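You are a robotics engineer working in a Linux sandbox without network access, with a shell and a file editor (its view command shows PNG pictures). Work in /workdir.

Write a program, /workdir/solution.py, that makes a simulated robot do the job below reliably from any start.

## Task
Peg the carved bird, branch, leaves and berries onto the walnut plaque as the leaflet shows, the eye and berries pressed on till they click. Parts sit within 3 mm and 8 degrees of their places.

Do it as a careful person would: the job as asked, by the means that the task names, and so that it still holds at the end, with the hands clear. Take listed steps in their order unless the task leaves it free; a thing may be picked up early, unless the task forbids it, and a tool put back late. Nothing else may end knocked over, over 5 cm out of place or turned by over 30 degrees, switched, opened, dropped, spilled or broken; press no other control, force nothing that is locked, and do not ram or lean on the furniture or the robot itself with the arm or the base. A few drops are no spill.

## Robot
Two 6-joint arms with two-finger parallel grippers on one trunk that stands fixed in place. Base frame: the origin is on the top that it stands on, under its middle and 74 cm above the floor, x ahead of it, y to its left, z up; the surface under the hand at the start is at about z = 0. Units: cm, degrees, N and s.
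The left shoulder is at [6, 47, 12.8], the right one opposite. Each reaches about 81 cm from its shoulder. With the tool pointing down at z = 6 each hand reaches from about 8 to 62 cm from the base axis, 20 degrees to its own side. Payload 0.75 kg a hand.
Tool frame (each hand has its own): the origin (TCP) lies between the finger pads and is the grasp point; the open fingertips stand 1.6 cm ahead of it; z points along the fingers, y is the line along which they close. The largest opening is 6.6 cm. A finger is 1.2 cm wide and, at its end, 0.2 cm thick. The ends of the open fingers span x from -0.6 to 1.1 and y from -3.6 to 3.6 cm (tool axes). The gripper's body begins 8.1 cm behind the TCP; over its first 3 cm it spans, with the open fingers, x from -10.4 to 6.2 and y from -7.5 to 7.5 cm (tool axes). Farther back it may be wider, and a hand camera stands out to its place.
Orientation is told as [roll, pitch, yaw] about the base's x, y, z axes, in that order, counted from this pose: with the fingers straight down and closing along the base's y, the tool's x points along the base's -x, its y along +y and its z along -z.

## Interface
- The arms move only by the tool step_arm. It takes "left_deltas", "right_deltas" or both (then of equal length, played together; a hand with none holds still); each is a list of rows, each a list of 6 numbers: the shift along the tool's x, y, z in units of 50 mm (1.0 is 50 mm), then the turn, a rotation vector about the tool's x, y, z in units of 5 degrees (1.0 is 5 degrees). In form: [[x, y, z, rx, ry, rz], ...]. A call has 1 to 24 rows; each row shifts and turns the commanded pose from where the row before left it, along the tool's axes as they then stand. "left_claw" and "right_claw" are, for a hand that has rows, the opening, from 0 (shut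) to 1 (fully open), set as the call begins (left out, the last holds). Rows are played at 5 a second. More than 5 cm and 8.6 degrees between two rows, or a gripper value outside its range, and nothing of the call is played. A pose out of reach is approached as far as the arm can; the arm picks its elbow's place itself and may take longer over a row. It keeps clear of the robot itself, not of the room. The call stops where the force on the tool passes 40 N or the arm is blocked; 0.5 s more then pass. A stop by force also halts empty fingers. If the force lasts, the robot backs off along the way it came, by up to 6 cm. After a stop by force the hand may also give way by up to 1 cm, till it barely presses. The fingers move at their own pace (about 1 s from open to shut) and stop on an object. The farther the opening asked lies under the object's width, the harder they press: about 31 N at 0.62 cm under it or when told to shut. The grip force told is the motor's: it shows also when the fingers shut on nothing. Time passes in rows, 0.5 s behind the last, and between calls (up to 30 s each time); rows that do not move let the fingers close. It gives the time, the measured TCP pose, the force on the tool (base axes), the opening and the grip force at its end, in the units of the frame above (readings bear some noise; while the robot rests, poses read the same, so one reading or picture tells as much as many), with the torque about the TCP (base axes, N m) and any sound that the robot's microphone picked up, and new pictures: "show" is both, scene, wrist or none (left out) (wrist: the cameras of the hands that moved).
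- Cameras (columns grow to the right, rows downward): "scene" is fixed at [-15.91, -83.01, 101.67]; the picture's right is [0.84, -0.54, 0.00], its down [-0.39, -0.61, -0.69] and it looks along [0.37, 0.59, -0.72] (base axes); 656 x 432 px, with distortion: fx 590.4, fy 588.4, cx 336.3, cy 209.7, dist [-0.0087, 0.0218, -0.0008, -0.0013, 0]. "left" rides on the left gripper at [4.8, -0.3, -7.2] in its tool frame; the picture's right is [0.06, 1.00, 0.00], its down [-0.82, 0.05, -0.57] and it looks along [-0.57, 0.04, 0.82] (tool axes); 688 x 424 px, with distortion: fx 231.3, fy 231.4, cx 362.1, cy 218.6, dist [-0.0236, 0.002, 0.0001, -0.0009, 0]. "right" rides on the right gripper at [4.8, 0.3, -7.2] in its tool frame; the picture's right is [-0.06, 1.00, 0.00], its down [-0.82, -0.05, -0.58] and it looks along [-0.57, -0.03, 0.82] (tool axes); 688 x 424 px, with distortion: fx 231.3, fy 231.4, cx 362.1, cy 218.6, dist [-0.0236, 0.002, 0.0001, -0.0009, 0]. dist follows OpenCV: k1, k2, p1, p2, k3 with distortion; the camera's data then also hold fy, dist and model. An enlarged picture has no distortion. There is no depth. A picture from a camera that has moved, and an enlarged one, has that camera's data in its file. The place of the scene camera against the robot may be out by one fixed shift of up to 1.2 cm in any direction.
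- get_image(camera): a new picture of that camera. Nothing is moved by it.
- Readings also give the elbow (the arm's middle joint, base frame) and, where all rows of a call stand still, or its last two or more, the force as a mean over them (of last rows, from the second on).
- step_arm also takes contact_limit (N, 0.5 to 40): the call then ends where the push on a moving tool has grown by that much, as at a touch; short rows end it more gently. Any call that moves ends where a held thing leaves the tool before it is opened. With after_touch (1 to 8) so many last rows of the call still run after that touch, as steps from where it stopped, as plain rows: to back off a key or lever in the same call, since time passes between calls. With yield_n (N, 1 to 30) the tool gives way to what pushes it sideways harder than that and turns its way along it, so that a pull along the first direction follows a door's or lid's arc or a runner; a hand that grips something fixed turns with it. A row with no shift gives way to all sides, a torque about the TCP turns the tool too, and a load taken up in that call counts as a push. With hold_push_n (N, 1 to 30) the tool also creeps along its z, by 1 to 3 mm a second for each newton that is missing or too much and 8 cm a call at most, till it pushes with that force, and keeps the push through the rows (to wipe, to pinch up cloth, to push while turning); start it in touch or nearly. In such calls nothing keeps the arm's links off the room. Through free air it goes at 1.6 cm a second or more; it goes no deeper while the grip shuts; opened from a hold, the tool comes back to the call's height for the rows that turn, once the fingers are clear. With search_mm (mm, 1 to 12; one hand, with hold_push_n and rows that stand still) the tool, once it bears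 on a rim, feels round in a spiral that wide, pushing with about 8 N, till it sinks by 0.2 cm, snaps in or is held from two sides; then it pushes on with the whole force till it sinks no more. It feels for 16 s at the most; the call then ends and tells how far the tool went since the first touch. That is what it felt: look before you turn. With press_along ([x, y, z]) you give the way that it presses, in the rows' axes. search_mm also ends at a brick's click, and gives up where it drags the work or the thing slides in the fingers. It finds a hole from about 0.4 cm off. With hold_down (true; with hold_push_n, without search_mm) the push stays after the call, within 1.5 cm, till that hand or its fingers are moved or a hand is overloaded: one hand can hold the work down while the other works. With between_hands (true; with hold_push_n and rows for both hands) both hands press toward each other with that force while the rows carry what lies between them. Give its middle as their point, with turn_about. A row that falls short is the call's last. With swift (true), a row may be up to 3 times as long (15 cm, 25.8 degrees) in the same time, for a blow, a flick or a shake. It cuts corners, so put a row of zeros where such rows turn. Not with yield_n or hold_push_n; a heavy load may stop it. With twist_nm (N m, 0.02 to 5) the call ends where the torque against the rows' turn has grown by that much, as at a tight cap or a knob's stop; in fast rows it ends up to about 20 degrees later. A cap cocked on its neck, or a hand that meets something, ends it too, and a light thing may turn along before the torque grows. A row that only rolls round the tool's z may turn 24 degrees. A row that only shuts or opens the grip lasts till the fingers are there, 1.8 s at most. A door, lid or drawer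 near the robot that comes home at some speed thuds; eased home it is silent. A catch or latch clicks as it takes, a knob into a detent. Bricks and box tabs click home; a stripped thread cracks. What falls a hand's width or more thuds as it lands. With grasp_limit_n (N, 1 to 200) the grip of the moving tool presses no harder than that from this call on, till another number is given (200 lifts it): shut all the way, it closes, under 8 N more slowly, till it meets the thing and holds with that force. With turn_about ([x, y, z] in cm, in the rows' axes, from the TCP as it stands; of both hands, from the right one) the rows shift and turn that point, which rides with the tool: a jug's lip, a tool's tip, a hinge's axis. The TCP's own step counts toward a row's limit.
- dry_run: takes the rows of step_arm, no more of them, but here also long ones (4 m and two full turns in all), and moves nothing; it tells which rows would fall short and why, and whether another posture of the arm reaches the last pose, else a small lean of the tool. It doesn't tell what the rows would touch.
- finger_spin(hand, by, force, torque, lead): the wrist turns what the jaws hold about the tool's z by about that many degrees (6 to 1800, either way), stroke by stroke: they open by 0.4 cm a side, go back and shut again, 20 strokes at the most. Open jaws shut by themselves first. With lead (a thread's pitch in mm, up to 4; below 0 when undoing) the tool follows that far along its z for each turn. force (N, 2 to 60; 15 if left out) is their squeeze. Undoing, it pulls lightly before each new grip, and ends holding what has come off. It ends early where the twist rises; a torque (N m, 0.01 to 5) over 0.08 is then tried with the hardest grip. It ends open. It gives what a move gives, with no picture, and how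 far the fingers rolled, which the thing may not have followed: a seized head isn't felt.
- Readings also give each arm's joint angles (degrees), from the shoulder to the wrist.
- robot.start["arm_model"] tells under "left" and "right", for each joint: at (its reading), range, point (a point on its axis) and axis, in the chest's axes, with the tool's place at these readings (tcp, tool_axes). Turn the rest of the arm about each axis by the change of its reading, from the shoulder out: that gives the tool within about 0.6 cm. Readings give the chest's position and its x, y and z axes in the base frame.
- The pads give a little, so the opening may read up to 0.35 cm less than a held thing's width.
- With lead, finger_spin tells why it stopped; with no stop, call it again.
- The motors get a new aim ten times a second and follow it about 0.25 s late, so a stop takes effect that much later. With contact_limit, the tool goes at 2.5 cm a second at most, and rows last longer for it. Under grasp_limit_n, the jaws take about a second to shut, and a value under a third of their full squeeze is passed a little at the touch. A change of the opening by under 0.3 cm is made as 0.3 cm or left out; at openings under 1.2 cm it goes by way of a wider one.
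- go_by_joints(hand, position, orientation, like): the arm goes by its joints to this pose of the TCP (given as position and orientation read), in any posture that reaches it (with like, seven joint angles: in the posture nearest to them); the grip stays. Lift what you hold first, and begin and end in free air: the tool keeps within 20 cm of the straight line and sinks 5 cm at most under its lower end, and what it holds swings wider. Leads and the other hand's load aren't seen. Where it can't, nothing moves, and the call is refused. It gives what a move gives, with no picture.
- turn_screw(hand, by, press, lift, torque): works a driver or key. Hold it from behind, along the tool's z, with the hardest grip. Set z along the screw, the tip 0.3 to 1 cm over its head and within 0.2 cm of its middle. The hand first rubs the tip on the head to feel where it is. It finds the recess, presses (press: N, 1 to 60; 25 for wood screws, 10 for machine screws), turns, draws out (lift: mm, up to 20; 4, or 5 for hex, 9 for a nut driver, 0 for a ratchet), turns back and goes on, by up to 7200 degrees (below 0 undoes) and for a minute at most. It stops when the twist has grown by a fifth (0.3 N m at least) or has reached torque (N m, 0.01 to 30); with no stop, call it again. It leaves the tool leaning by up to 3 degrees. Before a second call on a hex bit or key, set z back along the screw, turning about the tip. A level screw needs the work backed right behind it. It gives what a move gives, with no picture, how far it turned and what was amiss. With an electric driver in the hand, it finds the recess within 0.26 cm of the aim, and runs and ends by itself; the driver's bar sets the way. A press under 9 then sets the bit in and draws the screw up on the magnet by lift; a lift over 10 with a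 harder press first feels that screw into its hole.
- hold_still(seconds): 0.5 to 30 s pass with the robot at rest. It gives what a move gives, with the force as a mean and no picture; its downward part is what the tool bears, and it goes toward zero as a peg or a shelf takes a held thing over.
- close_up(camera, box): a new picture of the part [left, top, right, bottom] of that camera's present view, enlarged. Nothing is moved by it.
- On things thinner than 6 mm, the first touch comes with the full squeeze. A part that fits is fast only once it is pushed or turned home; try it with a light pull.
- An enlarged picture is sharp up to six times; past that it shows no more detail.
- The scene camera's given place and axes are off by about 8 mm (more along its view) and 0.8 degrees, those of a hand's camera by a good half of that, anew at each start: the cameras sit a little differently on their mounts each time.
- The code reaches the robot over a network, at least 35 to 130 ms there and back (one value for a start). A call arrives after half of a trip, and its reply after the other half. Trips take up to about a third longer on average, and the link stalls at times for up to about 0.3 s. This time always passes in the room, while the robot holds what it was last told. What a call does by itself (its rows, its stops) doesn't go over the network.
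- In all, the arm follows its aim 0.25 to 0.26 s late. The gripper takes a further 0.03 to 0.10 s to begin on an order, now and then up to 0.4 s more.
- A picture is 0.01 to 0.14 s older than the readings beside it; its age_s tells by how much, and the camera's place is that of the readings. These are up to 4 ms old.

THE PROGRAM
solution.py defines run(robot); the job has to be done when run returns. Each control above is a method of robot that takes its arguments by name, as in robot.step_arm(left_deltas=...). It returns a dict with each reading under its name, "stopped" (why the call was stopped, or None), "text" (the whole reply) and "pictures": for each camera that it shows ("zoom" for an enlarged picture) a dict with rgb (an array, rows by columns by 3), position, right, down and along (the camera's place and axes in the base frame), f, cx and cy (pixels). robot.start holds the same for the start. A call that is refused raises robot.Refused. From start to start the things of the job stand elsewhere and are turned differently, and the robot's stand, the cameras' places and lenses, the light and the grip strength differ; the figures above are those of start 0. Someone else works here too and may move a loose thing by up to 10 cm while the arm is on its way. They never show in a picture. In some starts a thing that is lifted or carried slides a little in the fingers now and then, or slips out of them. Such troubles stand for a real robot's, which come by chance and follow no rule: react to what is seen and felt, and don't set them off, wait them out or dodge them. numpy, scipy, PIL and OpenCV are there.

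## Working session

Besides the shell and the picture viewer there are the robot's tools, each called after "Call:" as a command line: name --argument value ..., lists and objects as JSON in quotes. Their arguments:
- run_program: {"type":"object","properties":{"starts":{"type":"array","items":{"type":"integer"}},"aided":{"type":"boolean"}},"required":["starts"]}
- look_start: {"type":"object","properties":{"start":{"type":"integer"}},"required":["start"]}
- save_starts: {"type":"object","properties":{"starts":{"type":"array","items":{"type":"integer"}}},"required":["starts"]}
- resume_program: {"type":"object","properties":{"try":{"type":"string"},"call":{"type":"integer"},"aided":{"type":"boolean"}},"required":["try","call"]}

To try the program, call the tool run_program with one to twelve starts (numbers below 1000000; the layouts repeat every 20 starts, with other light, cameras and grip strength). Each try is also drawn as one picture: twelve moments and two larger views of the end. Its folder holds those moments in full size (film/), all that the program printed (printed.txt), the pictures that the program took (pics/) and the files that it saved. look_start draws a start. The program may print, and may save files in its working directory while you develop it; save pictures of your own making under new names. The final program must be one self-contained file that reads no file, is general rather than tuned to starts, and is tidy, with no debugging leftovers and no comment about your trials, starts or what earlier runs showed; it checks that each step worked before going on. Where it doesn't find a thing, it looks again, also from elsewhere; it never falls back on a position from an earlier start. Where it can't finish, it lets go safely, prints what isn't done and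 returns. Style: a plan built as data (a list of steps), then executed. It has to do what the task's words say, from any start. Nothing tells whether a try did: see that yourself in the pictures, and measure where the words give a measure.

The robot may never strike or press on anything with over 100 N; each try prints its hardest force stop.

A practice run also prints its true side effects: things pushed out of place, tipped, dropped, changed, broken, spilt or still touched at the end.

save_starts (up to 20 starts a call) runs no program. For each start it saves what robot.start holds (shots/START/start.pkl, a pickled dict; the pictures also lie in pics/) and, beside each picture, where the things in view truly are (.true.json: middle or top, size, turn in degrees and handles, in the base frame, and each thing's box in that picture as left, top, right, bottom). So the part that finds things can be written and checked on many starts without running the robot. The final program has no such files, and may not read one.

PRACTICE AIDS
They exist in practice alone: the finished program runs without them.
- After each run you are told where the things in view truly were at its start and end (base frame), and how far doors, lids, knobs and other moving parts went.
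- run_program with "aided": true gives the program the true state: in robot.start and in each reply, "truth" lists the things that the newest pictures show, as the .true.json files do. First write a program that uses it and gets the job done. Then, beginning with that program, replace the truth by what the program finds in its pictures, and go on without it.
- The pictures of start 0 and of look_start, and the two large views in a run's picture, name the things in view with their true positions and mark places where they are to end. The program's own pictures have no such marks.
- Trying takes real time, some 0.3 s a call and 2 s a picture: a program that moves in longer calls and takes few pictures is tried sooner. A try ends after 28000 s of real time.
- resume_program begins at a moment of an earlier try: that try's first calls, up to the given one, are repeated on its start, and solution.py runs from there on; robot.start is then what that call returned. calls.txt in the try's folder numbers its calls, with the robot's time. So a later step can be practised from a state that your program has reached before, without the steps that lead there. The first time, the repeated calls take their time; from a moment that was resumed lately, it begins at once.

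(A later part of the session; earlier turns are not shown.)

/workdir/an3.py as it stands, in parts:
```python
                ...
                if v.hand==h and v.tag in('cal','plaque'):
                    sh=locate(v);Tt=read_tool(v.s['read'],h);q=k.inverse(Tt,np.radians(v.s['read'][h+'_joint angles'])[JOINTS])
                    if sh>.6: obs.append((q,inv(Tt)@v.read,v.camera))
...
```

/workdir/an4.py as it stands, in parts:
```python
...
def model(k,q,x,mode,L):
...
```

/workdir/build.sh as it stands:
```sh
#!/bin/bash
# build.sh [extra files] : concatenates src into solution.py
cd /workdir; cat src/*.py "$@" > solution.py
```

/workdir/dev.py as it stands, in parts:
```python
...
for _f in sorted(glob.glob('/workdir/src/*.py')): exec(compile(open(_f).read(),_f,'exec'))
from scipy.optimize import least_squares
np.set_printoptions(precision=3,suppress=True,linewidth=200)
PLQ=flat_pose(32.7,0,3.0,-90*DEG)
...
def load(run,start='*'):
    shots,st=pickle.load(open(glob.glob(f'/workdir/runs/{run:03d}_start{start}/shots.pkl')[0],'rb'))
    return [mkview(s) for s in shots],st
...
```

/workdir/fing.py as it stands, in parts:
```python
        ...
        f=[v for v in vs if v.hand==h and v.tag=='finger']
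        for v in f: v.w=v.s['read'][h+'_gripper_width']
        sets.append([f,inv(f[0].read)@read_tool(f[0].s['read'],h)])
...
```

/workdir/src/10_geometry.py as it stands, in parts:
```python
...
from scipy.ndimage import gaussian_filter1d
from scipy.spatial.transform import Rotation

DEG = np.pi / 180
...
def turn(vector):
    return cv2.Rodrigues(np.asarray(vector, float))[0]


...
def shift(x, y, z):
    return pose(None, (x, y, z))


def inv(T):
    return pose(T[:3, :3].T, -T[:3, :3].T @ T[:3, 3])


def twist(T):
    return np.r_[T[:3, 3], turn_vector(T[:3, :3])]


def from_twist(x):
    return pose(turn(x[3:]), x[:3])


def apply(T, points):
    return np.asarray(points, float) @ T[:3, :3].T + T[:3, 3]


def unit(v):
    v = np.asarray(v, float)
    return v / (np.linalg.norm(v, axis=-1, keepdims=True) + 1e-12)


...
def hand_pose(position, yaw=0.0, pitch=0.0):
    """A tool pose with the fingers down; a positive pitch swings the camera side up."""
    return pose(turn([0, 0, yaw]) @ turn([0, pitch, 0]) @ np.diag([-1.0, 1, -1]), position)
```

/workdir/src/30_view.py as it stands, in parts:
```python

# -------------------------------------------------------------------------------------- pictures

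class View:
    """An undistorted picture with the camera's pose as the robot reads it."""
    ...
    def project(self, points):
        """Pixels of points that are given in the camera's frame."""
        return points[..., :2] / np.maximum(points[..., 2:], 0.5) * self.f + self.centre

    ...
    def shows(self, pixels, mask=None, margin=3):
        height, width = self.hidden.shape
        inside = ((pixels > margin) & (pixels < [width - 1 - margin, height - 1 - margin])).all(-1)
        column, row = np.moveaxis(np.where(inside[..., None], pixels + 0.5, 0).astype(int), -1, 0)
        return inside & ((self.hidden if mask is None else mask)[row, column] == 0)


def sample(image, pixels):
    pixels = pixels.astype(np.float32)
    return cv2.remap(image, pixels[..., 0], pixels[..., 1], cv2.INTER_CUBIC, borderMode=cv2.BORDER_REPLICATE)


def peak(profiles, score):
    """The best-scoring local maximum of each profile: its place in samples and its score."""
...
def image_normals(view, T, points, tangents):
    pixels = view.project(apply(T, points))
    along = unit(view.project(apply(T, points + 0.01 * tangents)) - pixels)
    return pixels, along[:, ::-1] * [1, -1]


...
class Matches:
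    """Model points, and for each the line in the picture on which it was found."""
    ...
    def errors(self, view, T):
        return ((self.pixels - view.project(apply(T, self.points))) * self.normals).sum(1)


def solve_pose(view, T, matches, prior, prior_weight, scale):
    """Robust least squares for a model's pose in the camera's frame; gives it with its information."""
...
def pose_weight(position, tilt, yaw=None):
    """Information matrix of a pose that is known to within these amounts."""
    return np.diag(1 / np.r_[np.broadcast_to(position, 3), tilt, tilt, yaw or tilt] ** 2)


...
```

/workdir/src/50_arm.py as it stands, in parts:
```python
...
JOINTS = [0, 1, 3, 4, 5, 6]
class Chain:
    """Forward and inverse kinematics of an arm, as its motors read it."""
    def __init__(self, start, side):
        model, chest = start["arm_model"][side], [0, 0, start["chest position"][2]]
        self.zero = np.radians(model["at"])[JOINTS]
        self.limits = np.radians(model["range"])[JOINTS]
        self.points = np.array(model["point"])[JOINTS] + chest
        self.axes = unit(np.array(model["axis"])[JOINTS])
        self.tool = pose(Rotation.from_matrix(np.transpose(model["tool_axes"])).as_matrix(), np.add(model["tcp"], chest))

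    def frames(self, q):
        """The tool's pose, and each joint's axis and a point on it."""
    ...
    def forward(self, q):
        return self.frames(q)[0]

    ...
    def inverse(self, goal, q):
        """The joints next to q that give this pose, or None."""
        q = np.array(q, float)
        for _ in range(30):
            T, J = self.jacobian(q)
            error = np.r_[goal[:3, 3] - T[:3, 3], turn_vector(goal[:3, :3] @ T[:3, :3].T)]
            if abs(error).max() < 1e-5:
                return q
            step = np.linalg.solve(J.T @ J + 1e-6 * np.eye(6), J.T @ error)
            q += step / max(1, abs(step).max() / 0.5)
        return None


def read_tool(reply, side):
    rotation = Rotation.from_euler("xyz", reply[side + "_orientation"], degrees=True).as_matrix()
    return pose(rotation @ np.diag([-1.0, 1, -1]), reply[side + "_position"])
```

```bash
cd /workdir && python3 - <<'E'
s=open('src/10_geometry.py').read()
s=s.replace("from scipy.spatial.transform import Rotation","from scipy.optimize import least_squares\nfrom scipy.spatial.transform import Rotation")
open('src/10_geometry.py','w').write(s)
E
cat > src/35_fingers.py <<'E'


# ----------------------------------------------------------------------------- seeing the fingers
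# One finger's outline as its own camera sees it, in the tool's frame, y counted from its pad.

FINGER = np.array([(1.273, 1.137, -0.5), (0.858, 0.159, 1.655), (0.858, 0, 1.655), (-0.147, 0, 1.66),
                   (-0.926, 0.217, -0.5)])
FINGERTIP = np.array([0.355, 0, 1.655])


def finger_outlines(outline, opening):
    return [((outline + [0, opening / 2, 0]) * [1, side, 1])[::side] for side in (1, -1)]


def finger_mask(view, T, opening):
    outline = FINGER.copy()
    outline[[0, 4]] += 2.8 * (FINGER[[0, 4]] - FINGER[[1, 3]])
    mask = np.zeros_like(view.hidden)
    for corners in finger_outlines(outline, opening):
        cv2.fillPoly(mask, [np.rint(view.project(apply(T, corners))).astype(np.int32)], 1)
    size = 2 * int(1.5 + view.f / 200) + 1
    return cv2.dilate(mask, np.ones((size, size), np.uint8))


def fit_fingers(view, T, opening):
    """Refine the tool's pose in the camera's frame; gives it and the share of the outline found."""
    edges = [(a + (b - a) * t, unit(b - a)) for corners in finger_outlines(FINGER, opening)
             for a, b in zip(corners, corners[1:]) if np.linalg.norm(b - a) > 0.5 for t in np.linspace(0.1, 0.9, 12)]
    points, tangents = map(np.array, zip(*edges))
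    prior, light = T, view.rgb.mean(2)
    for reach in (70, 50, 30, 15, 8, 4, 3):
        pixels, normals = image_normals(view, T, points, tangents)
        offsets = np.arange(-reach - 4, reach + 4.1, 0.5)
        profiles = sample(light, pixels[:, None] + normals[:, None] * offsets[:, None])
        fall = -gaussian_filter1d(profiles, 2, axis=1, order=1)
        place, contrast = peak(fall, fall / (gaussian_filter1d(profiles, 2, axis=1) + 10))
        pixels = pixels + normals * (offsets[0] + 0.5 * place)[:, None]
        good = (contrast > 0.04) & view.shows(pixels, np.zeros_like(view.hidden))
        matches = Matches(points[good], pixels[good], normals[good], np.full(good.sum(), 1.5))
        T, _ = solve_pose(view, T, matches, prior, pose_weight(0.6, 0.2 * DEG), max(1, reach / 2))
    return T, (abs(matches.errors(view, T)) < 1.5).sum() / len(points)
E
cat > src/55_servo.py <<'E'


# How far each joint's aim lies from its angle while it turns down and while it turns up.
LAG = np.radians([[-0.17, -1.45, -0.8, -0.35, -0.1, -0.35], [0.17, 0.78, 0.4, 0.35, 0.5, 0.35]])
STILL = [0.0] * 6


class Arm:
    """One arm with its camera.  Poses are true ones: the readings corrected by self.errors."""

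    def __init__(self, robot, side):
        self.robot, self.side = robot, side
        self.chain = Chain(robot.start, side)
        self.lens = robot.start["pictures"][side]
        self.mount = inv(read_tool(robot.start, side)) @ View(self.lens).read
        self.fingers = inv(self.mount)
        self.errors = np.zeros(15)
        self.note(robot.start)
        self.aim = self.q + LAG.mean(0)

    def note(self, reply):
        self.reply = reply
        angles = np.radians(reply[self.side + "_joint angles"])[JOINTS]
        q = self.chain.inverse(read_tool(reply, self.side), angles)
        self.q = angles if q is None else q
        self.opening = reply[self.side + "_gripper_width"]

    def camera_at(self, q, errors):
        return shift(*errors[6:9]) @ self.chain.forward(q + errors[:6]) @ self.mount @ from_twist(errors[9:])

    def tool_at(self, q):
        return self.camera_at(q, self.errors) @ self.fingers

    @property
    def tool(self):
        return self.tool_at(self.q)

    def joints_for(self, tool, near=None):
        """The joint readings that bring the tool to this pose, or None where it is out of reach."""
        goal = shift(*-self.errors[6:9]) @ tool @ inv(self.mount @ from_twist(self.errors[9:]) @ self.fingers)
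        q = self.chain.solve(goal, self.q if near is None else near)
        return None if q is None else q - self.errors[:6]

    def play(self, aims, **options):
        """Lead the motors' aim through these joint angles; gives the reason of a stop, if any."""
        poses = [self.chain.forward(aim) for aim in (self.aim, *aims)]
        rows = [(twist(inv(a) @ b) / np.repeat([5, 5 * DEG], 3)).tolist() for a, b in zip(poses, poses[1:])]
        for first in range(0, len(rows), 23):
            self.note(self.robot.step_arm(**{self.side + "_deltas": rows[first:first + 23] + [STILL]}, **options))
            if self.reply["stopped"]:
                self.aim = self.q + LAG.mean(0)
                return self.reply["stopped"]
        self.aim = aims[-1]
        return None

    def aim_for(self, q, start):
        way = np.sign(q - start)
        return np.where(way == 0, self.aim, q + np.where(way > 0, LAG[1], LAG[0]))

    def travel(self, q, **options):
        start = self.q
        steps = 1
        while True:
            poses = [self.chain.forward(start + (q - start) * t) for t in np.linspace(0, 1, steps + 1)]
            size = max(np.linalg.norm(twist(inv(a) @ b).reshape(2, 3), axis=1) @ [1 / 4.5, 1 / (8 * DEG)] for a, b in zip(poses, poses[1:]))
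            if size < 1: break
            steps = int(steps * size) + 1
        end = self.aim_for(q, start)
        return self.play([self.aim + (end - self.aim) * t for t in np.linspace(0, 1, steps + 2)[1:]], **options)

    def look(self, points=None, margin=0.0):
        """An enlarged picture of the part of the view that holds these points."""
        camera = self.camera_at(self.q, self.errors)
        height, width = self.lens["rgb"].shape[:2]
        box = np.array([60, 0, width - 28, height - 64])
        if points is not None:
            X = apply(inv(camera), points)
            depth = np.maximum(X[:, 2:], 1)
            pixels = X[:, :2] / depth * self.lens["f"] + [self.lens["cx"], self.lens["cy"]]
            spare = margin * self.lens["f"] / depth
            low, high = (pixels - spare).min(0), (pixels + spare).max(0)
            size = np.array([width, height])
            half = size / 2 * np.clip(((high - low) / size).max(), 1 / 6, 1)
            middle = np.clip((low + high) / 2, half, size - half)
            box = np.r_[middle - half, middle + half]
        reply = self.robot.close_up(camera=self.side, box=np.rint(box).astype(int).tolist())
        view = View(reply["pictures"]["zoom"])
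        view.camera, view.q = camera, self.q
        view.hidden = finger_mask(view, self.fingers, self.opening)
        return view
E
python3 - <<'E'
s=open('/workdir/src/50_arm.py').read()
s=s.replace('''        return None


def read_tool''','''        return None

    def solve(self, goal, near):
        """The joints for this pose with the elbow up and the wrist bent down, or None."""
        wrist = goal[:3, 3] - goal[:3, 2] * self.hand - self.points[1]
        stretch = np.linalg.norm(wrist) / self.reach
        if not 0.3 < stretch < 0.975:
            return None
        return None


def read_tool''')
E
cat > t.py <<'E'
from dev import *
st=pickle.load(open('shots/0/start.pkl','rb'))
for side in('left','right'):
    c=Chain(st,side);print(np.degrees(c.zero),c.axes,c.points,sep='\n')
    T,a,p=c.frames(np.zeros(6));print('zero',T,a,p,sep='\n')
E
python3 t.py
```

```text
[52.57 20.75 61.86  0.05 98.23 52.47]
[[ 0.     0.    -1.   ]
 [ 0.794  0.608  0.   ]
 [ 0.794  0.608  0.   ]
 [-0.603  0.788 -0.129]
 [ 0.794  0.608 -0.001]
 [ 0.01  -0.011  1.   ]]
[[ 6.   47.    7.97]
 [ 6.   47.   12.77]
 [15.84 34.14 38.72]
 [27.9  18.39 41.29]
 [33.92 10.51 42.58]
 [33.82 10.63 32.1 ]]
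zero
[[ 1.     0.001 -0.001 11.939]
 [-0.001  1.    -0.    46.99 ]
 [ 0.001  0.     1.    92.758]
 [ 0.     0.     0.     1.   ]]
[[ 0.  0. -1.]
 [-0.  1.  0.]
 [-0.  1. -0.]
 [-0.  0. -1.]
 [ 0.  1.  0.]
 [ 0.  0. -1.]]
[[ 6.    47.     7.97 ]
 [ 6.    47.    12.77 ]
 [11.949 46.998 42.774]
 [11.951 47.002 62.776]
 [11.948 46.993 72.776]
 [11.95  46.995 83.258]]
[51.21 13.39 72.71  0.01 94.72 51.15]
[[ 0.     0.     1.   ]
 [-0.779  0.627  0.   ]
 [-0.779  0.627  0.   ]
 [ 0.625  0.778  0.068]
 [-0.779  0.627  0.   ]
 [-0.009 -0.011 -1.   ]]
[[  6.   -47.     7.97]
 [  6.   -47.    12.77]
 [ 13.98 -37.07  40.58]
 [ 26.48 -21.52  41.94]
 [ 32.73 -13.74  42.62]
 [ 32.64 -13.86  32.15]]
zero
[[  1.     -0.001  -0.001  11.947]
 [  0.001   1.      0.    -46.998]
 [  0.001  -0.      1.     92.746]
 [  0.      0.      0.      1.   ]]
[[ 0.  0.  1.]
 [ 0.  1.  0.]
 [ 0.  1. -0.]
 [-0. -0.  1.]
 [ 0.  1.  0.]
 [-0.  0.  1.]]
[[  6.    -47.      7.97 ]
 [  6.    -47.     12.77 ]
 [ 11.953 -46.999  42.774]
 [ 11.953 -46.999  62.772]
 [ 11.953 -46.996  72.774]
 [ 11.953 -47.002  83.245]]
```

```bash
cd /workdir && python3 - <<'E'
s=open('/workdir/src/50_arm.py').read()
s=s.replace('''np.add(model["tcp"], chest))
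''','''np.add(model["tcp"], chest))
        self.upright = self.frames(np.zeros(6))
''')
s=s.replace('''        return None


def read_tool''','''        return None

    def solve(self, goal):
        """The joints for this pose with the elbow up, in closed form; None where it is out of easy reach."""
        tool, axes, (_, shoulder, elbow, _, wrist, _) = self.upright
        upper, lower = np.linalg.norm(elbow - shoulder), np.linalg.norm(wrist - elbow)
        x, y, z = goal[:3, 3] - goal[:3, 2] * (tool[2, 3] - wrist[2]) - shoulder
        span = np.sqrt(x * x + y * y + z * z)
        if not 0.3 < span / (upper + lower) < 0.985:
            return None
        waist, slope = np.arctan2(y, x), np.arccos(z / span)
        first = slope - np.arccos((upper ** 2 + span ** 2 - lower ** 2) / (2 * upper * span))
        first -= np.arcsin((elbow[0] - shoulder[0]) / upper)
        second = slope + np.arccos((lower ** 2 + span ** 2 - upper ** 2) / (2 * lower * span))
        R = (turn([0, 0, waist]) @ turn([0, second, 0])).T @ goal[:3, :3]
        q = np.array([waist, first, second - first, np.arctan2(R[1, 2], R[0, 2]), np.arccos(R[2, 2]),
                      np.arctan2(R[2, 1], -R[2, 0])]) * np.sign(axes.sum(1))
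        inside = (q > self.limits[:, 0] + 8 * DEG) & (q < self.limits[:, 1] - 8 * DEG)
        return q if inside.all() and q[4] > 12 * DEG else None


def read_tool''')
open('/workdir/src/50_arm.py','w').write(s)
s=open('/workdir/src/55_servo.py').read()
s=s.replace("self.chain.solve(goal, self.q if near is None else near)","self.chain.solve(goal)").replace("def joints_for(self, tool, near=None)","def joints_for(self, tool)")
open('/workdir/src/55_servo.py','w').write(s)
E
cat > t.py <<'E'
from dev import *
st=pickle.load(open('shots/0/start.pkl','rb'))
for side,sg in(('left',1),('right',-1)):
    c=Chain(st,side)
    for p,y,t in[((33,3,15),0,0),((32,4,4),-90,20),((38,-8,4),-60,25),((20,20,4),70,-30)]:
        G=hand_pose(np.array(p)*[1,sg,1],sg*y*DEG,t*DEG);q=c.solve(G);print(np.degrees(q),twist(inv(G)@c.forward(q)))
E
python3 t.py
cat > e2.py <<'E'
import pickle
def run(robot):
    log=[]
    arms=[Arm(robot,s) for s in('left','right')]
    for a,sg in zip(arms,(1,-1)): a.travel(a.joints_for(hand_pose([28,sg*32,22])))
    for a,sg in zip(arms,(1,-1)):
        for p,y,t in[((33,3,12),-50,0),((38,-8,12),-60,25),((20,20,12),0,0),((30,33,12),60,0),((45,20,12),-30,0)]:
            a.travel(a.joints_for(hand_pose(np.array(p)*[1,sg,1],sg*y*DEG,t*DEG)))
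            for d in (3,.5,.5,-3,-1,-.5,-.5,3,1):
                a.play([a.aim+d*DEG]);log.append((sg,p,d,a.aim,a.q,a.reply[a.side+'_contact_force'],a.reply['stopped']))
        a.travel(a.joints_for(hand_pose([28,sg*32,22])))
    pickle.dump(log,open('log.pkl','wb'))
E
./build.sh e2.py
```

```text
[58.465 33.78  55.11  -0.    91.11  58.465] [-0.006 -0.006 -0.001  0.    -0.001 -0.001]
[ 62.448  49.324  50.342  -9.196  98.115 -27.426] [-0.012 -0.011 -0.001  0.    -0.001 -0.001]AttributeError: 'NoneType' object has no attribute 'degrees'

The above exception was the direct cause of the following exception:

Traceback (most recent call last):
  File "/workdir/t.py", line 6, in <module>
    G=hand_pose(np.array(p)*[1,sg,1],sg*y*DEG,t*DEG);q=c.solve(G);print(np.degrees(q),twist(inv(G)@c.forward(q)))
                                                                        ~~~~~~~~~~^^^
TypeError: loop of ufunc does not support argument 0 of type NoneType which has no callable degrees method
```

Call:
run_program --starts '[0,1,2]'

```text
start 0: the program crashed; ended at 8 s after 4 calls; force stops 0; side effects: none; picture: runs/008_start0/film.png
truly, at the start (base frame, cm): carved branch middle [47.2, 1.6, 2.0], turned 81.0 degrees; carved bird body middle [23.5, 23.5, 2.4], turned 16.0 degrees; carved tail middle [31.7, 39.2, 0.8], turned -74.0 degrees; carved wing middle [44.0, 24.9, 1.9], turned 171.0 degrees; carved leaf middle [21.0, -18.8, 2.0], turned 28.0 degrees; carved leaf middle [30.7, -22.9, 2.0], turned 92.0 degrees; carved leaf middle [17.5, -32.5, 0.8], turned -14.0 degrees; carved leaf middle [31.2, -29.5, 2.0], turned -70.0 degrees; carved leaf middle [49.3, -13.2, 2.0], turned 136.0 degrees; eye bead middle [38.9, 16.5, 1.7], turned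 -70.0 degrees; wooden berry middle [47.7, -7.8, 2.0], turned 60.0 degrees; wooden berry middle [36.4, -23.1, 2.0], turned -151.0 degrees; wooden berry middle [48.1, -32.6, 2.0], turned 175.0 degrees; walnut plaque middle [32.7, 0.0, 2.6], turned -90.0 degrees; bird plaque project board middle [36.2, 0.0, 1.0], turned -90.0 degrees; leaflet middle [63.5, 0.0, 13.3], turned -90.0 degrees
truly, at the end (base frame, cm): carved branch middle [47.2, 1.6, 2.0], turned 81.0 degrees; carved bird body middle [23.5, 23.5, 2.4], turned 16.0 degrees; carved tail middle [31.7, 39.2, 0.8], turned -74.0 degrees; carved wing middle [44.0, 24.9, 1.9], turned 171.0 degrees; carved leaf middle [21.0, -18.8, 2.0], turned 28.0 degrees; carved leaf middle [30.7, -22.9, 2.0], turned 92.0 degrees; carved leaf middle [17.5, -32.5, 0.8], turned -14.0 degrees; carved leaf middle [31.2, -29.5, 2.0], turned -70.0 degrees; eye bead middle [38.9, 16.5, 1.7], turned -70.0 degrees; wooden berry middle [36.4, -23.1, 2.0], turned -151.0 degrees; wooden berry middle [48.1, -32.6, 2.0], turned 175.0 degrees; walnut plaque middle [32.7, 0.0, 2.6], turned -90.0 degrees; bird plaque project board middle [36.2, 0.0, 1.0], turned -90.0 degrees; duster middle [28.5, -44.2, 1.9], its own corners [[37.2, -44.5, 0.1], [25.9, -50.6, 0.1], [28.7, -39.4, 0.1], [34.9, -42.9, 3.6]], 17% lying open; leaflet middle [63.5, 0.0, 13.3], turned -90.0 degrees
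Traceback (most recent call last):
  File "solution.py", line 491, in run
    a.play([a.aim+d*DEG]);log.append((sg,p,d,a.aim,a.q,a.reply[a.side+'_contact_force'],a.reply['stopped']))
    ~~~~~~^^^^^^^^^^^^^^^
  File "solution.py", line 440, in play
    self.note(self.robot.step_arm(**{self.side + "_deltas": rows[first:first + 23] + [STILL]}, **options))
              ~~~~~~~~~~~~~~~~~~~^^^^^^^^^^^^^^^^^^^^^^^^^^^^^^^^^^^^^^^^^^^^^^^^^^^^^^^^^^^^^^^^^^^^^^^^
Refused: row 1 steps farther than a row can; nothing moved

start 1: the program crashed; ended at 8 s after 4 calls; force stops 0; side effects: none; picture: runs/008_start1/film.png
truly, at the start (base frame, cm): carved branch middle [49.1, 5.8, 2.0], turned 74.0 degrees; carved bird body middle [18.9, 21.7, 2.1], turned -76.0 degrees; carved tail middle [29.1, 37.1, 1.4], turned -112.0 degrees; carved wing middle [36.6, 33.0, 1.9], turned 22.0 degrees; carved leaf middle [20.5, -21.4, 2.0], turned 156.0 degrees; carved leaf middle [16.4, -29.8, 0.8], turned -53.0 degrees; carved leaf middle [17.2, -12.3, 0.8], turned 163.0 degrees; carved leaf middle [30.5, -27.5, 2.0], turned -5.0 degrees; carved leaf middle [47.2, -11.8, 2.0], turned 100.0 degrees; eye bead middle [40.6, 18.3, 1.7], turned -22.0 degrees; wooden berry middle [42.6, -16.4, 2.0], turned 37.0 degrees; wooden berry middle [41.4, -25.6, 2.0], turned 25.0 degrees; wooden berry middle [37.9, -29.9, 2.0], turned 108.0 degrees; walnut plaque middle [32.7, 0.0, 2.6], turned -90.0 degrees; bird plaque project board middle [36.2, 0.0, 1.0], turned -90.0 degrees; leaflet middle [63.5, 0.0, 13.3], turned -90.0 degrees
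truly, at the end (base frame, cm): carved branch middle [49.1, 5.8, 2.0], turned 74.0 degrees; carved bird body middle [18.9, 21.7, 2.1], turned -76.0 degrees; carved tail middle [29.1, 37.1, 1.4], turned -112.0 degrees; carved wing middle [36.6, 33.0, 1.9], turned 22.0 degrees; carved leaf middle [20.5, -21.4, 2.0], turned 156.0 degrees; carved leaf middle [17.2, -12.3, 0.8], turned 163.0 degrees; carved leaf middle [30.5, -27.5, 2.0], turned -5.0 degrees; carved leaf middle [47.2, -11.8, 2.0], turned 100.0 degrees; eye bead middle [40.6, 18.3, 1.7], turned -22.0 degrees; wooden berry middle [42.6, -16.4, 2.0], turned 37.0 degrees; wooden berry middle [41.4, -25.6, 2.0], turned 25.0 degrees; wooden berry middle [37.9, -29.9, 2.0], turned 108.0 degrees; walnut plaque middle [32.7, 0.0, 2.6], turned -90.0 degrees; bird plaque project board middle [36.2, 0.0, 1.0], turned -90.0 degrees; duster middle [28.5, -44.2, 1.9], its own corners [[37.2, -44.5, 0.1], [25.9, -50.6, 0.1], [28.7, -39.4, 0.1], [34.9, -42.9, 3.6]], 17% lying open; leaflet middle [63.5, 0.0, 13.3], turned -90.0 degrees
Traceback (most recent call last):
  File "solution.py", line 491, in run
    a.play([a.aim+d*DEG]);log.append((sg,p,d,a.aim,a.q,a.reply[a.side+'_contact_force'],a.reply['stopped']))
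    ~~~~~~^^^^^^^^^^^^^^^
  File "solution.py", line 440, in play
    self.note(self.robot.step_arm(**{self.side + "_deltas": rows[first:first + 23] + [STILL]}, **options))
              ~~~~~~~~~~~~~~~~~~~^^^^^^^^^^^^^^^^^^^^^^^^^^^^^^^^^^^^^^^^^^^^^^^^^^^^^^^^^^^^^^^^^^^^^^^^
Refused: row 1 steps farther than a row can; nothing moved

start 2: the program crashed; ended at 8 s after 4 calls; force stops 0; side effects: none; picture: runs/008_start2/film.png
truly, at the start (base frame, cm): carved branch middle [49.3, 17.9, 2.0], turned 76.0 degrees; carved bird body middle [14.8, 5.6, 1.2], turned 94.0 degrees; carved tail middle [25.9, 29.4, 2.0], turned -44.0 degrees; carved wing middle [51.1, 28.4, 1.9], turned 67.0 degrees; carved leaf middle [15.8, -16.6, 0.8], turned 129.0 degrees; carved leaf middle [25.1, -22.9, 2.0], turned 105.0 degrees; carved leaf middle [16.5, -6.0, 0.8], turned -72.0 degrees; carved leaf middle [26.7, -30.3, 2.0], turned -85.0 degrees; carved leaf middle [49.2, -6.8, 2.0], turned 8.0 degrees; eye bead middle [39.6, 15.7, 1.7], turned -104.0 degrees; wooden berry middle [50.7, -17.2, 2.0], turned -101.0 degrees; wooden berry middle [41.6, -29.5, 2.0], turned -164.0 degrees; wooden berry middle [48.0, -31.2, 2.0], turned -54.0 degrees; walnut plaque middle [32.7, 0.0, 2.6], turned -90.0 degrees; bird plaque project board middle [36.2, 0.0, 1.0], turned -90.0 degrees; leaflet middle [63.5, 0.0, 13.3], turned -90.0 degrees
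truly, at the end (base frame, cm): carved branch middle [49.3, 17.9, 2.0], turned 76.0 degrees; carved bird body middle [14.8, 5.6, 1.2], turned 94.0 degrees; carved tail middle [25.9, 29.4, 2.0], turned -44.0 degrees; carved wing middle [51.1, 28.4, 1.9], turned 67.0 degrees; carved leaf middle [15.8, -16.6, 0.8], turned 129.0 degrees; carved leaf middle [25.1, -22.9, 2.0], turned 105.0 degrees; carved leaf middle [16.5, -6.0, 0.8], turned -72.0 degrees; carved leaf middle [26.7, -30.3, 2.0], turned -85.0 degrees; carved leaf middle [49.2, -6.8, 2.0], turned 8.0 degrees; eye bead middle [39.6, 15.7, 1.7], turned -104.0 degrees; wooden berry middle [50.7, -17.2, 2.0], turned -101.0 degrees; wooden berry middle [41.6, -29.5, 2.0], turned -164.0 degrees; wooden berry middle [48.0, -31.2, 2.0], turned -54.0 degrees; walnut plaque middle [32.7, 0.0, 2.6], turned -90.0 degrees; bird plaque project board middle [36.2, 0.0, 1.0], turned -90.0 degrees; duster middle [28.5, -44.2, 1.9], its own corners [[37.2, -44.5, 0.1], [25.9, -50.6, 0.1], [28.7, -39.4, 0.1], [35.0, -42.8, 3.6]], 17% lying open
Traceback (most recent call last):
  File "solution.py", line 491, in run
    a.play([a.aim+d*DEG]);log.append((sg,p,d,a.aim,a.q,a.reply[a.side+'_contact_force'],a.reply['stopped']))
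    ~~~~~~^^^^^^^^^^^^^^^
  File "solution.py", line 440, in play
    self.note(self.robot.step_arm(**{self.side + "_deltas": rows[first:first + 23] + [STILL]}, **options))
              ~~~~~~~~~~~~~~~~~~~^^^^^^^^^^^^^^^^^^^^^^^^^^^^^^^^^^^^^^^^^^^^^^^^^^^^^^^^^^^^^^^^^^^^^^^^
Refused: row 1 steps farther than a row can; nothing moved
```

```bash
cd /workdir && python3 - <<'E'
s=open('/workdir/src/55_servo.py').read()
a=s.index("    def play(");b=s.index("    def look(")
s=s[:a]+'''    def rows_between(self, start, end, stride):
        """Rows for step_arm that lead the aim from these joint angles to those, each joint at an even pace."""
        count = 1
        while True:
            poses = [self.chain.forward(aim) for aim in np.linspace(start, end, count + 1)]
            steps = np.array([twist(inv(a) @ b) for a, b in zip(poses, poses[1:])])
            excess = (np.linalg.norm(steps.reshape(-1, 2, 3), axis=2) / [stride, 8 * DEG]).max()
            if excess <= 1:
                return (steps / ROW_UNITS).tolist()
            count = int(count * excess) + 1

    def play(self, aims, stride=4.0, **options):
        """Lead the motors' aim through these joint angles; gives the reason of a stop, if any."""
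        rows = [row for a, b in zip([self.aim, *aims], aims) for row in self.rows_between(a, b, stride)] + [STILL]
        for first in range(0, len(rows), 24):
            self.note(self.robot.step_arm(**{self.side + "_deltas": rows[first:first + 24]}, **options))
            if self.reply["stopped"]:
                self.aim = self.q + LAG.mean(0)
                return self.reply["stopped"]
        self.aim = aims[-1]
        return None

    def travel(self, q, **options):
        return self.play([q + np.where(q > self.q, LAG[1], LAG[0])], **options)

'''+s[b:]
s=s.replace("STILL = [0.0] * 6","STILL = [0.0] * 6\nROW_UNITS = np.repeat([5, 5 * DEG], 3)")
open('/workdir/src/55_servo.py','w').write(s)
E
sed -i 's/((38,-8,12),-60,25)/((38,-8,12),-60,-25)/' e2.py; ./build.sh e2.py
```

```text
(no output)
```

Call:
run_program --starts '[0,1]'

```text
start 0: the program ran to its end; ended at 126 s after 104 calls; force stops 0; side effects: none; picture: runs/009_start0/film.png
truly, at the start (base frame, cm): carved branch middle [47.2, 1.6, 2.0], turned 81.0 degrees; carved bird body middle [23.5, 23.5, 2.4], turned 16.0 degrees; carved tail middle [31.7, 39.2, 0.8], turned -74.0 degrees; carved wing middle [44.0, 24.9, 1.9], turned 171.0 degrees; carved leaf middle [21.0, -18.8, 2.0], turned 28.0 degrees; carved leaf middle [30.7, -22.9, 2.0], turned 92.0 degrees; carved leaf middle [17.5, -32.5, 0.8], turned -14.0 degrees; carved leaf middle [31.2, -29.5, 2.0], turned -70.0 degrees; carved leaf middle [49.3, -13.2, 2.0], turned 136.0 degrees; eye bead middle [38.9, 16.5, 1.7], turned -70.0 degrees; wooden berry middle [47.7, -7.8, 2.0], turned 60.0 degrees; wooden berry middle [36.4, -23.1, 2.0], turned -151.0 degrees; wooden berry middle [48.1, -32.6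, 2.0], turned 175.0 degrees; walnut plaque middle [32.7, 0.0, 2.6], turned -90.0 degrees; bird plaque project board middle [36.2, 0.0, 1.0], turned -90.0 degrees; leaflet middle [63.5, 0.0, 13.3], turned -90.0 degrees
truly, at the end (base frame, cm): carved branch middle [47.2, 1.6, 2.0], turned 81.0 degrees; carved bird body middle [23.5, 23.5, 2.4], turned 16.0 degrees; carved tail middle [31.7, 39.2, 0.8], turned -74.0 degrees; carved wing middle [44.0, 24.9, 1.9], turned 171.0 degrees; carved leaf middle [21.0, -18.8, 2.0], turned 28.0 degrees; carved leaf middle [30.7, -22.9, 2.0], turned 92.0 degrees; carved leaf middle [17.5, -32.5, 0.8], turned -14.0 degrees; carved leaf middle [31.2, -29.5, 2.0], turned -70.0 degrees; eye bead middle [38.9, 16.5, 1.7], turned -70.0 degrees; wooden berry middle [36.4, -23.1, 2.0], turned -151.0 degrees; wooden berry middle [48.1, -32.6, 2.0], turned 175.0 degrees; duster middle [28.5, -44.2, 1.9], its own corners [[37.2, -44.5, 0.1], [25.9, -50.6, 0.1], [28.7, -39.4, 0.1], [34.9, -42.9, 3.6]], 17% lying open; walnut plaque middle [32.6, 0.0, 2.6], turned -90.0 degrees; bird plaque project board middle [36.2, 0.0, 1.0], turned -90.0 degrees

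start 1: the program ran to its end; ended at 125 s after 104 calls; force stops 0; side effects: none; picture: runs/009_start1/film.png
truly, at the start (base frame, cm): carved branch middle [49.1, 5.8, 2.0], turned 74.0 degrees; carved bird body middle [18.9, 21.7, 2.1], turned -76.0 degrees; carved tail middle [29.1, 37.1, 1.4], turned -112.0 degrees; carved wing middle [36.6, 33.0, 1.9], turned 22.0 degrees; carved leaf middle [20.5, -21.4, 2.0], turned 156.0 degrees; carved leaf middle [16.4, -29.8, 0.8], turned -53.0 degrees; carved leaf middle [17.2, -12.3, 0.8], turned 163.0 degrees; carved leaf middle [30.5, -27.5, 2.0], turned -5.0 degrees; carved leaf middle [47.2, -11.8, 2.0], turned 100.0 degrees; eye bead middle [40.6, 18.3, 1.7], turned -22.0 degrees; wooden berry middle [42.6, -16.4, 2.0], turned 37.0 degrees; wooden berry middle [41.4, -25.6, 2.0], turned 25.0 degrees; wooden berry middle [37.9, -29.9, 2.0], turned 108.0 degrees; walnut plaque middle [32.7, 0.0, 2.6], turned -90.0 degrees; bird plaque project board middle [36.2, 0.0, 1.0], turned -90.0 degrees; leaflet middle [63.5, 0.0, 13.3], turned -90.0 degrees
truly, at the end (base frame, cm): carved branch middle [49.1, 5.8, 2.0], turned 74.0 degrees; carved bird body middle [18.9, 21.7, 2.1], turned -76.0 degrees; carved tail middle [29.1, 37.1, 1.4], turned -112.0 degrees; carved wing middle [36.6, 33.0, 1.9], turned 22.0 degrees; carved leaf middle [20.5, -21.4, 2.0], turned 156.0 degrees; carved leaf middle [17.2, -12.3, 0.8], turned 163.0 degrees; carved leaf middle [30.5, -27.5, 2.0], turned -5.0 degrees; carved leaf middle [47.2, -11.8, 2.0], turned 100.0 degrees; eye bead middle [40.6, 18.3, 1.7], turned -22.0 degrees; wooden berry middle [42.6, -16.4, 2.0], turned 37.0 degrees; wooden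 berry middle [41.4, -25.6, 2.0], turned 25.0 degrees; wooden berry middle [37.9, -29.9, 2.0], turned 108.0 degrees; duster middle [28.5, -44.2, 1.9], its own corners [[37.2, -44.5, 0.1], [25.9, -50.6, 0.1], [28.7, -39.4, 0.1], [34.9, -42.9, 3.6]], 17% lying open; walnut plaque middle [32.7, 0.0, 2.6], turned -90.0 degrees; bird plaque project board middle [36.2, 0.0, 1.0], turned -90.0 degrees; yellow plug middle [11.5, -65.3, 0.7], turned -90.0 degrees
```

```bash
cd /workdir && cat > t.py <<'E'
from dev import *
np.set_printoptions(precision=2)
for s in(0,1):
    L=pickle.load(open(f'runs/009_start{s}/log.pkl','rb'))
    for i in range(0,len(L),9):
        g=np.degrees([l[3]-l[4] for l in L[i:i+9]]);up=g[[0,1,2,7,8]];dn=g[[4,5,6]]
        print(L[i][:2],'mid',(up.mean(0)+dn.mean(0))/2,'half',(up.mean(0)-dn.mean(0))/2,'sd',up.std(0))
print(g)
print([l[5] for l in L[:9]])
E
python3 t.py
```

```text
(1, (33, 3, 12)) mid [-0.08 -0.97  0.06  0.16  0.04 -0.13] half [0.13 1.15 0.41 0.23 0.09 0.22] sd [0.06 0.12 0.13 0.03 0.13 0.13]
(1, (38, -8, 12)) mid [ 0.08 -1.3   0.38  0.12 -0.25  0.24] half [0.09 1.35 0.34 0.14 0.18 0.09] sd [0.04 0.23 0.22 0.1  0.12 0.1 ]
(1, (20, 20, 12)) mid [-0.16 -0.34 -0.18  0.26  0.41 -0.33] half [0.02 0.83 0.38 0.17 0.2  0.  ] sd [0.06 0.19 0.05 0.08 0.14 0.17]
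(1, (30, 33, 12)) mid [ 0.02 -0.43 -0.18 -0.39  0.42  0.14] half [0.05 0.81 0.28 0.12 0.28 0.13] sd [0.15 0.11 0.11 0.03 0.03 0.1 ]
(1, (45, 20, 12)) mid [ 0.   -1.18  0.4  -0.15 -0.2   0.06] half [0.12 1.2  0.19 0.11 0.33 0.19] sd [0.05 0.09 0.1  0.15 0.08 0.09]
(-1, (33, 3, 12)) mid [-0.05 -1.16  0.13  0.25 -0.04 -0.09] half [0.21 1.38 0.31 0.13 0.22 0.27] sd [0.06 0.22 0.39 0.12 0.16 0.07]
(-1, (38, -8, 12)) mid [-0.03 -1.76  1.09  0.25 -0.49 -0.05] half [0.22 1.28 0.41 0.24 0.06 0.29] sd [0.17 0.17 0.26 0.21 0.18 0.16]
(-1, (20, 20, 12)) mid [ 0.04 -0.37 -0.41  0.15  0.49  0.04] half [0.13 0.85 0.41 0.24 0.35 0.06] sd [0.18 0.16 0.21 0.13 0.09 0.13]
(-1, (30, 33, 12)) mid [ 0.3  -0.39 -0.25 -0.32  0.44  0.45] half [0.16 0.89 0.5  0.2  0.19 0.13] sd [0.14 0.09 0.18 0.11 0.17 0.17]
(-1, (45, 20, 12)) mid [-0.09 -0.93 -0.08 -0.17  0.09  0.05] half [0.18 1.17 0.39 0.09 0.2  0.2 ] sd [0.07 0.16 0.28 0.04 0.14 0.16]
(1, (33, 3, 12)) mid [-0.05 -1.09 -0.02  0.1   0.05 -0.08] half [0.15 1.26 0.32 0.17 0.31 0.23] sd [0.09 0.13 0.15 0.08 0.17 0.12]
(1, (38, -8, 12)) mid [ 0.02 -1.44  0.44  0.22 -0.23 -0.07] half [ 0.15  1.47  0.21  0.21  0.34 -0.1 ] sd [0.2  0.28 0.39 0.19 0.22 0.18]
(1, (20, 20, 12)) mid [-0.08 -0.37 -0.27  0.18  0.34 -0.08] half [0.15 0.89 0.48 0.19 0.27 0.17] sd [0.08 0.09 0.1  0.14 0.06 0.14]
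(1, (30, 33, 12)) mid [-0.01 -0.34 -0.29 -0.34  0.43  0.15] half [0.04 0.75 0.47 0.18 0.23 0.02] sd [0.13 0.1  0.15 0.09 0.13 0.23]
(1, (45, 20, 12)) mid [-0.01 -0.93 -0.03 -0.3   0.04  0.1 ] half [0.07 1.17 0.44 0.27 0.25 0.07] sd [0.05 0.06 0.11 0.14 0.08 0.14]
(-1, (33, 3, 12)) mid [ 0.06 -0.99  0.15  0.07  0.01 -0.02] half [0.09 1.16 0.4  0.2  0.28 0.19] sd [0.05 0.12 0.3  0.1  0.2  0.14]
(-1, (38, -8, 12)) mid [ 0.03 -1.29  0.51  0.2  -0.33 -0.02] half [0.12 1.42 0.18 0.18 0.33 0.23] sd [0.11 0.18 0.39 0.1  0.3  0.19]
(-1, (20, 20, 12)) mid [-0.15 -0.3  -0.15  0.18  0.3  -0.27] half [0.12 0.81 0.41 0.23 0.28 0.1 ] sd [0.04 0.11 0.12 0.09 0.15 0.13]
(-1, (30, 33, 12)) mid [ 0.09 -0.16 -0.33 -0.39  0.45  0.36] half [0.09 0.75 0.48 0.16 0.21 0.1 ] sd [0.15 0.11 0.14 0.1  0.15 0.21]
(-1, (45, 20, 12)) mid [ 0.07 -0.8   0.   -0.22  0.12  0.11] half [0.12 1.14 0.4  0.19 0.26 0.28] sd [0.08 0.06 0.14 0.11 0.08 0.15]
[[ 0.26  0.41  0.33 -0.13  0.47  0.63]
 [ 0.24  0.32  0.49  0.01  0.26  0.26]
 [ 0.28  0.41  0.19 -0.19  0.45  0.51]
 [-0.06 -1.84 -0.69 -0.43  0.04  0.17]
 [ 0.03 -1.96 -0.4  -0.49 -0.29  0.09]
 [-0.09 -1.85 -0.58 -0.44  0.04 -0.24]
 [-0.1  -2.03 -0.2  -0.32 -0.2  -0.38]
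 [ 0.11  0.33  0.38  0.03  0.36  0.31]
 [ 0.09  0.24  0.59  0.12  0.36  0.23]]
[[2.1, -2.2, 4.4], [2.5, -1.9, 4.4], [1.6, -2.6, 5.2], [-1.2, -0.5, -6.9], [1.9, -4.4, -5.3], [0.1, -0.4, -5.9], [-1.5, 1.2, -7.0], [-3.9, 7.2, 1.7], [2.3, -3.3, 4.4]]
```

```bash
cd /workdir && cat > e2.py <<'E'
import pickle
def run(robot):
    log=[]
    arms=[Arm(robot,s) for s in('left','right')]
    for a,sg in zip(arms,(1,-1)): a.travel(a.joints_for(hand_pose([28,sg*32,22])))
    a=arms[0]
    a.travel(a.joints_for(hand_pose([32,4,12],-50*DEG)))
    a.travel(a.joints_for(hand_pose([32,4,9],-50*DEG)),stride=.5)
    log.append((-1,a.aim,a.q,a.reply['left_joint angles']))
    for j,d in((0,.06),(4,.12),(2,.15),(1,.1),(3,.12)):
        for k in range(24):
            a.play([a.aim+np.eye(6)[j]*d*DEG*(1 if k<12 else -1)]);log.append((j,a.aim,a.q,a.reply['left_joint angles']))
    pickle.dump(log,open('log.pkl','wb'))
E
./build.sh e2.py
cat > t.py <<'E'
from dev import *
np.set_printoptions(precision=2)
L=pickle.load(open(sorted(glob.glob('runs/*/log.pkl'))[-1],'rb'))
for i in range(1,len(L),24):
    j=L[i][0];A=np.degrees([l[1]-L[i-1][1] for l in L[i:i+24]]);Q=np.degrees([l[2]-L[i-1][2] for l in L[i:i+24]])
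    print(j,'aim',A[:,j]);print('   q ',Q[:,j]);print('  others',np.ptp(Q,axis=0))
E
```

```text
(no output)
```

Call:
run_program --starts '[0]'

```text
start 0: the program ran to its end; ended at 124 s after 124 calls; force stops 0; side effects: none; picture: runs/010_start0/film.png
truly, at the start (base frame, cm): carved branch middle [47.2, 1.6, 2.0], turned 81.0 degrees; carved bird body middle [23.5, 23.5, 2.4], turned 16.0 degrees; carved tail middle [31.7, 39.2, 0.8], turned -74.0 degrees; carved wing middle [44.0, 24.9, 1.9], turned 171.0 degrees; carved leaf middle [21.0, -18.8, 2.0], turned 28.0 degrees; carved leaf middle [30.7, -22.9, 2.0], turned 92.0 degrees; carved leaf middle [17.5, -32.5, 0.8], turned -14.0 degrees; carved leaf middle [31.2, -29.5, 2.0], turned -70.0 degrees; carved leaf middle [49.3, -13.2, 2.0], turned 136.0 degrees; eye bead middle [38.9, 16.5, 1.7], turned -70.0 degrees; wooden berry middle [47.7, -7.8, 2.0], turned 60.0 degrees; wooden berry middle [36.4, -23.1, 2.0], turned -151.0 degrees; wooden berry middle [48.1, -32.6, 2.0], turned 175.0 degrees; walnut plaque middle [32.7, 0.0, 2.6], turned -90.0 degrees; bird plaque project board middle [36.2, 0.0, 1.0], turned -90.0 degrees; leaflet middle [63.5, 0.0, 13.3], turned -90.0 degrees
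truly, at the end (base frame, cm): carved branch middle [47.2, 1.6, 2.0], turned 81.0 degrees; carved bird body middle [23.5, 23.5, 2.4], turned 16.0 degrees; carved tail middle [31.7, 39.2, 0.8], turned -74.0 degrees; carved wing middle [44.0, 24.9, 1.9], turned 171.0 degrees; carved leaf middle [21.0, -18.8, 2.0], turned 28.0 degrees; carved leaf middle [30.7, -22.9, 2.0], turned 92.0 degrees; carved leaf middle [17.5, -32.5, 0.8], turned -14.0 degrees; carved leaf middle [31.2, -29.5, 2.0], turned -70.0 degrees; eye bead middle [38.9, 16.5, 1.7], turned -70.0 degrees; wooden berry middle [36.4, -23.1, 2.0], turned -151.0 degrees; wooden berry middle [48.1, -32.6, 2.0], turned 175.0 degrees; walnut plaque middle [32.7, 0.0, 2.6], turned -90.0 degrees; bird plaque project board middle [36.2, 0.0, 1.0], turned -90.0 degrees; duster middle [28.5, -44.2, 1.9], its own corners [[37.2, -44.5, 0.1], [25.9, -50.6, 0.1], [28.7, -39.4, 0.1], [34.9, -42.9, 3.6]], 17% lying open; leaflet middle [63.5, 0.0, 13.3], turned -90.0 degrees
```

```bash
cd /workdir && python3 t.py
```

```text
0 aim [0.06 0.12 0.18 0.24 0.3  0.36 0.42 0.48 0.54 0.6  0.66 0.72 0.66 0.6  0.54 0.48 0.42 0.36 0.3  0.24 0.18 0.12 0.06 0.  ]
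   q  [0.02 0.03 0.1  0.17 0.28 0.3  0.3  0.37 0.38 0.51 0.52 0.64 0.67 0.68 0.67 0.67 0.66 0.57 0.55 0.44 0.42 0.41 0.31 0.2 ]
  others [0.66 0.31 0.26 0.18 0.27 0.35]
4 aim [0.12 0.24 0.36 0.48 0.6  0.72 0.84 0.96 1.08 1.2  1.32 1.44 1.32 1.2  1.08 0.96 0.84 0.72 0.6  0.48 0.36 0.24 0.12 0.  ]
   q  [-0.05 -0.07  0.32  0.34  0.32  0.28  1.08  1.11  1.06  1.04  1.02  1.74  1.6   1.67  1.71  1.43  1.44  0.75  0.72  0.59  0.61  0.47  0.49  0.02]
  others [0.13 0.25 0.37 0.26 1.82 0.17]
2 aim [0.15 0.3  0.45 0.6  0.75 0.9  1.05 1.2  1.35 1.5  1.65 1.8  1.65 1.5  1.35 1.2  1.05 0.9  0.75 0.6  0.45 0.3  0.15 0.  ]
   q  [0.04 0.14 0.31 0.36 0.63 1.08 1.13 1.19 1.69 1.73 2.01 1.98 1.97 2.02 2.01 1.84 1.68 1.17 1.09 0.9  0.81 0.77 0.72 0.63]
  others [0.08 0.12 1.97 0.2  0.73 0.12]
1 aim [0.1 0.2 0.3 0.4 0.5 0.6 0.7 0.8 0.9 1.  1.1 1.2 1.1 1.  0.9 0.8 0.7 0.6 0.5 0.4 0.3 0.2 0.1 0. ]
   q  [-0.05 -0.03 -0.01  0.   -0.02  0.02  0.16  0.28  0.29  0.32  0.31  0.4   0.48  0.53  0.55  0.53  0.55  0.59  0.5   0.51  0.5   0.55  0.57  0.55]
  others [0.13 0.64 0.4  0.27 0.66 0.17]
3 aim [ 0.12  0.24  0.36  0.48  0.6   0.72  0.84  0.96  1.08  1.2   1.32  1.44  1.32  1.2   1.08  0.96  0.84  0.72  0.6   0.48  0.36  0.24  0.12 -0.  ]
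   q  [0.   0.1  0.1  0.1  0.62 0.71 0.71 0.71 0.71 1.22 1.22 1.22 1.22 1.22 1.22 1.13 1.15 0.72 0.72 0.72 0.4  0.4  0.39 0.39]
  others [0.09 0.27 0.21 1.22 0.43 0.18]
```

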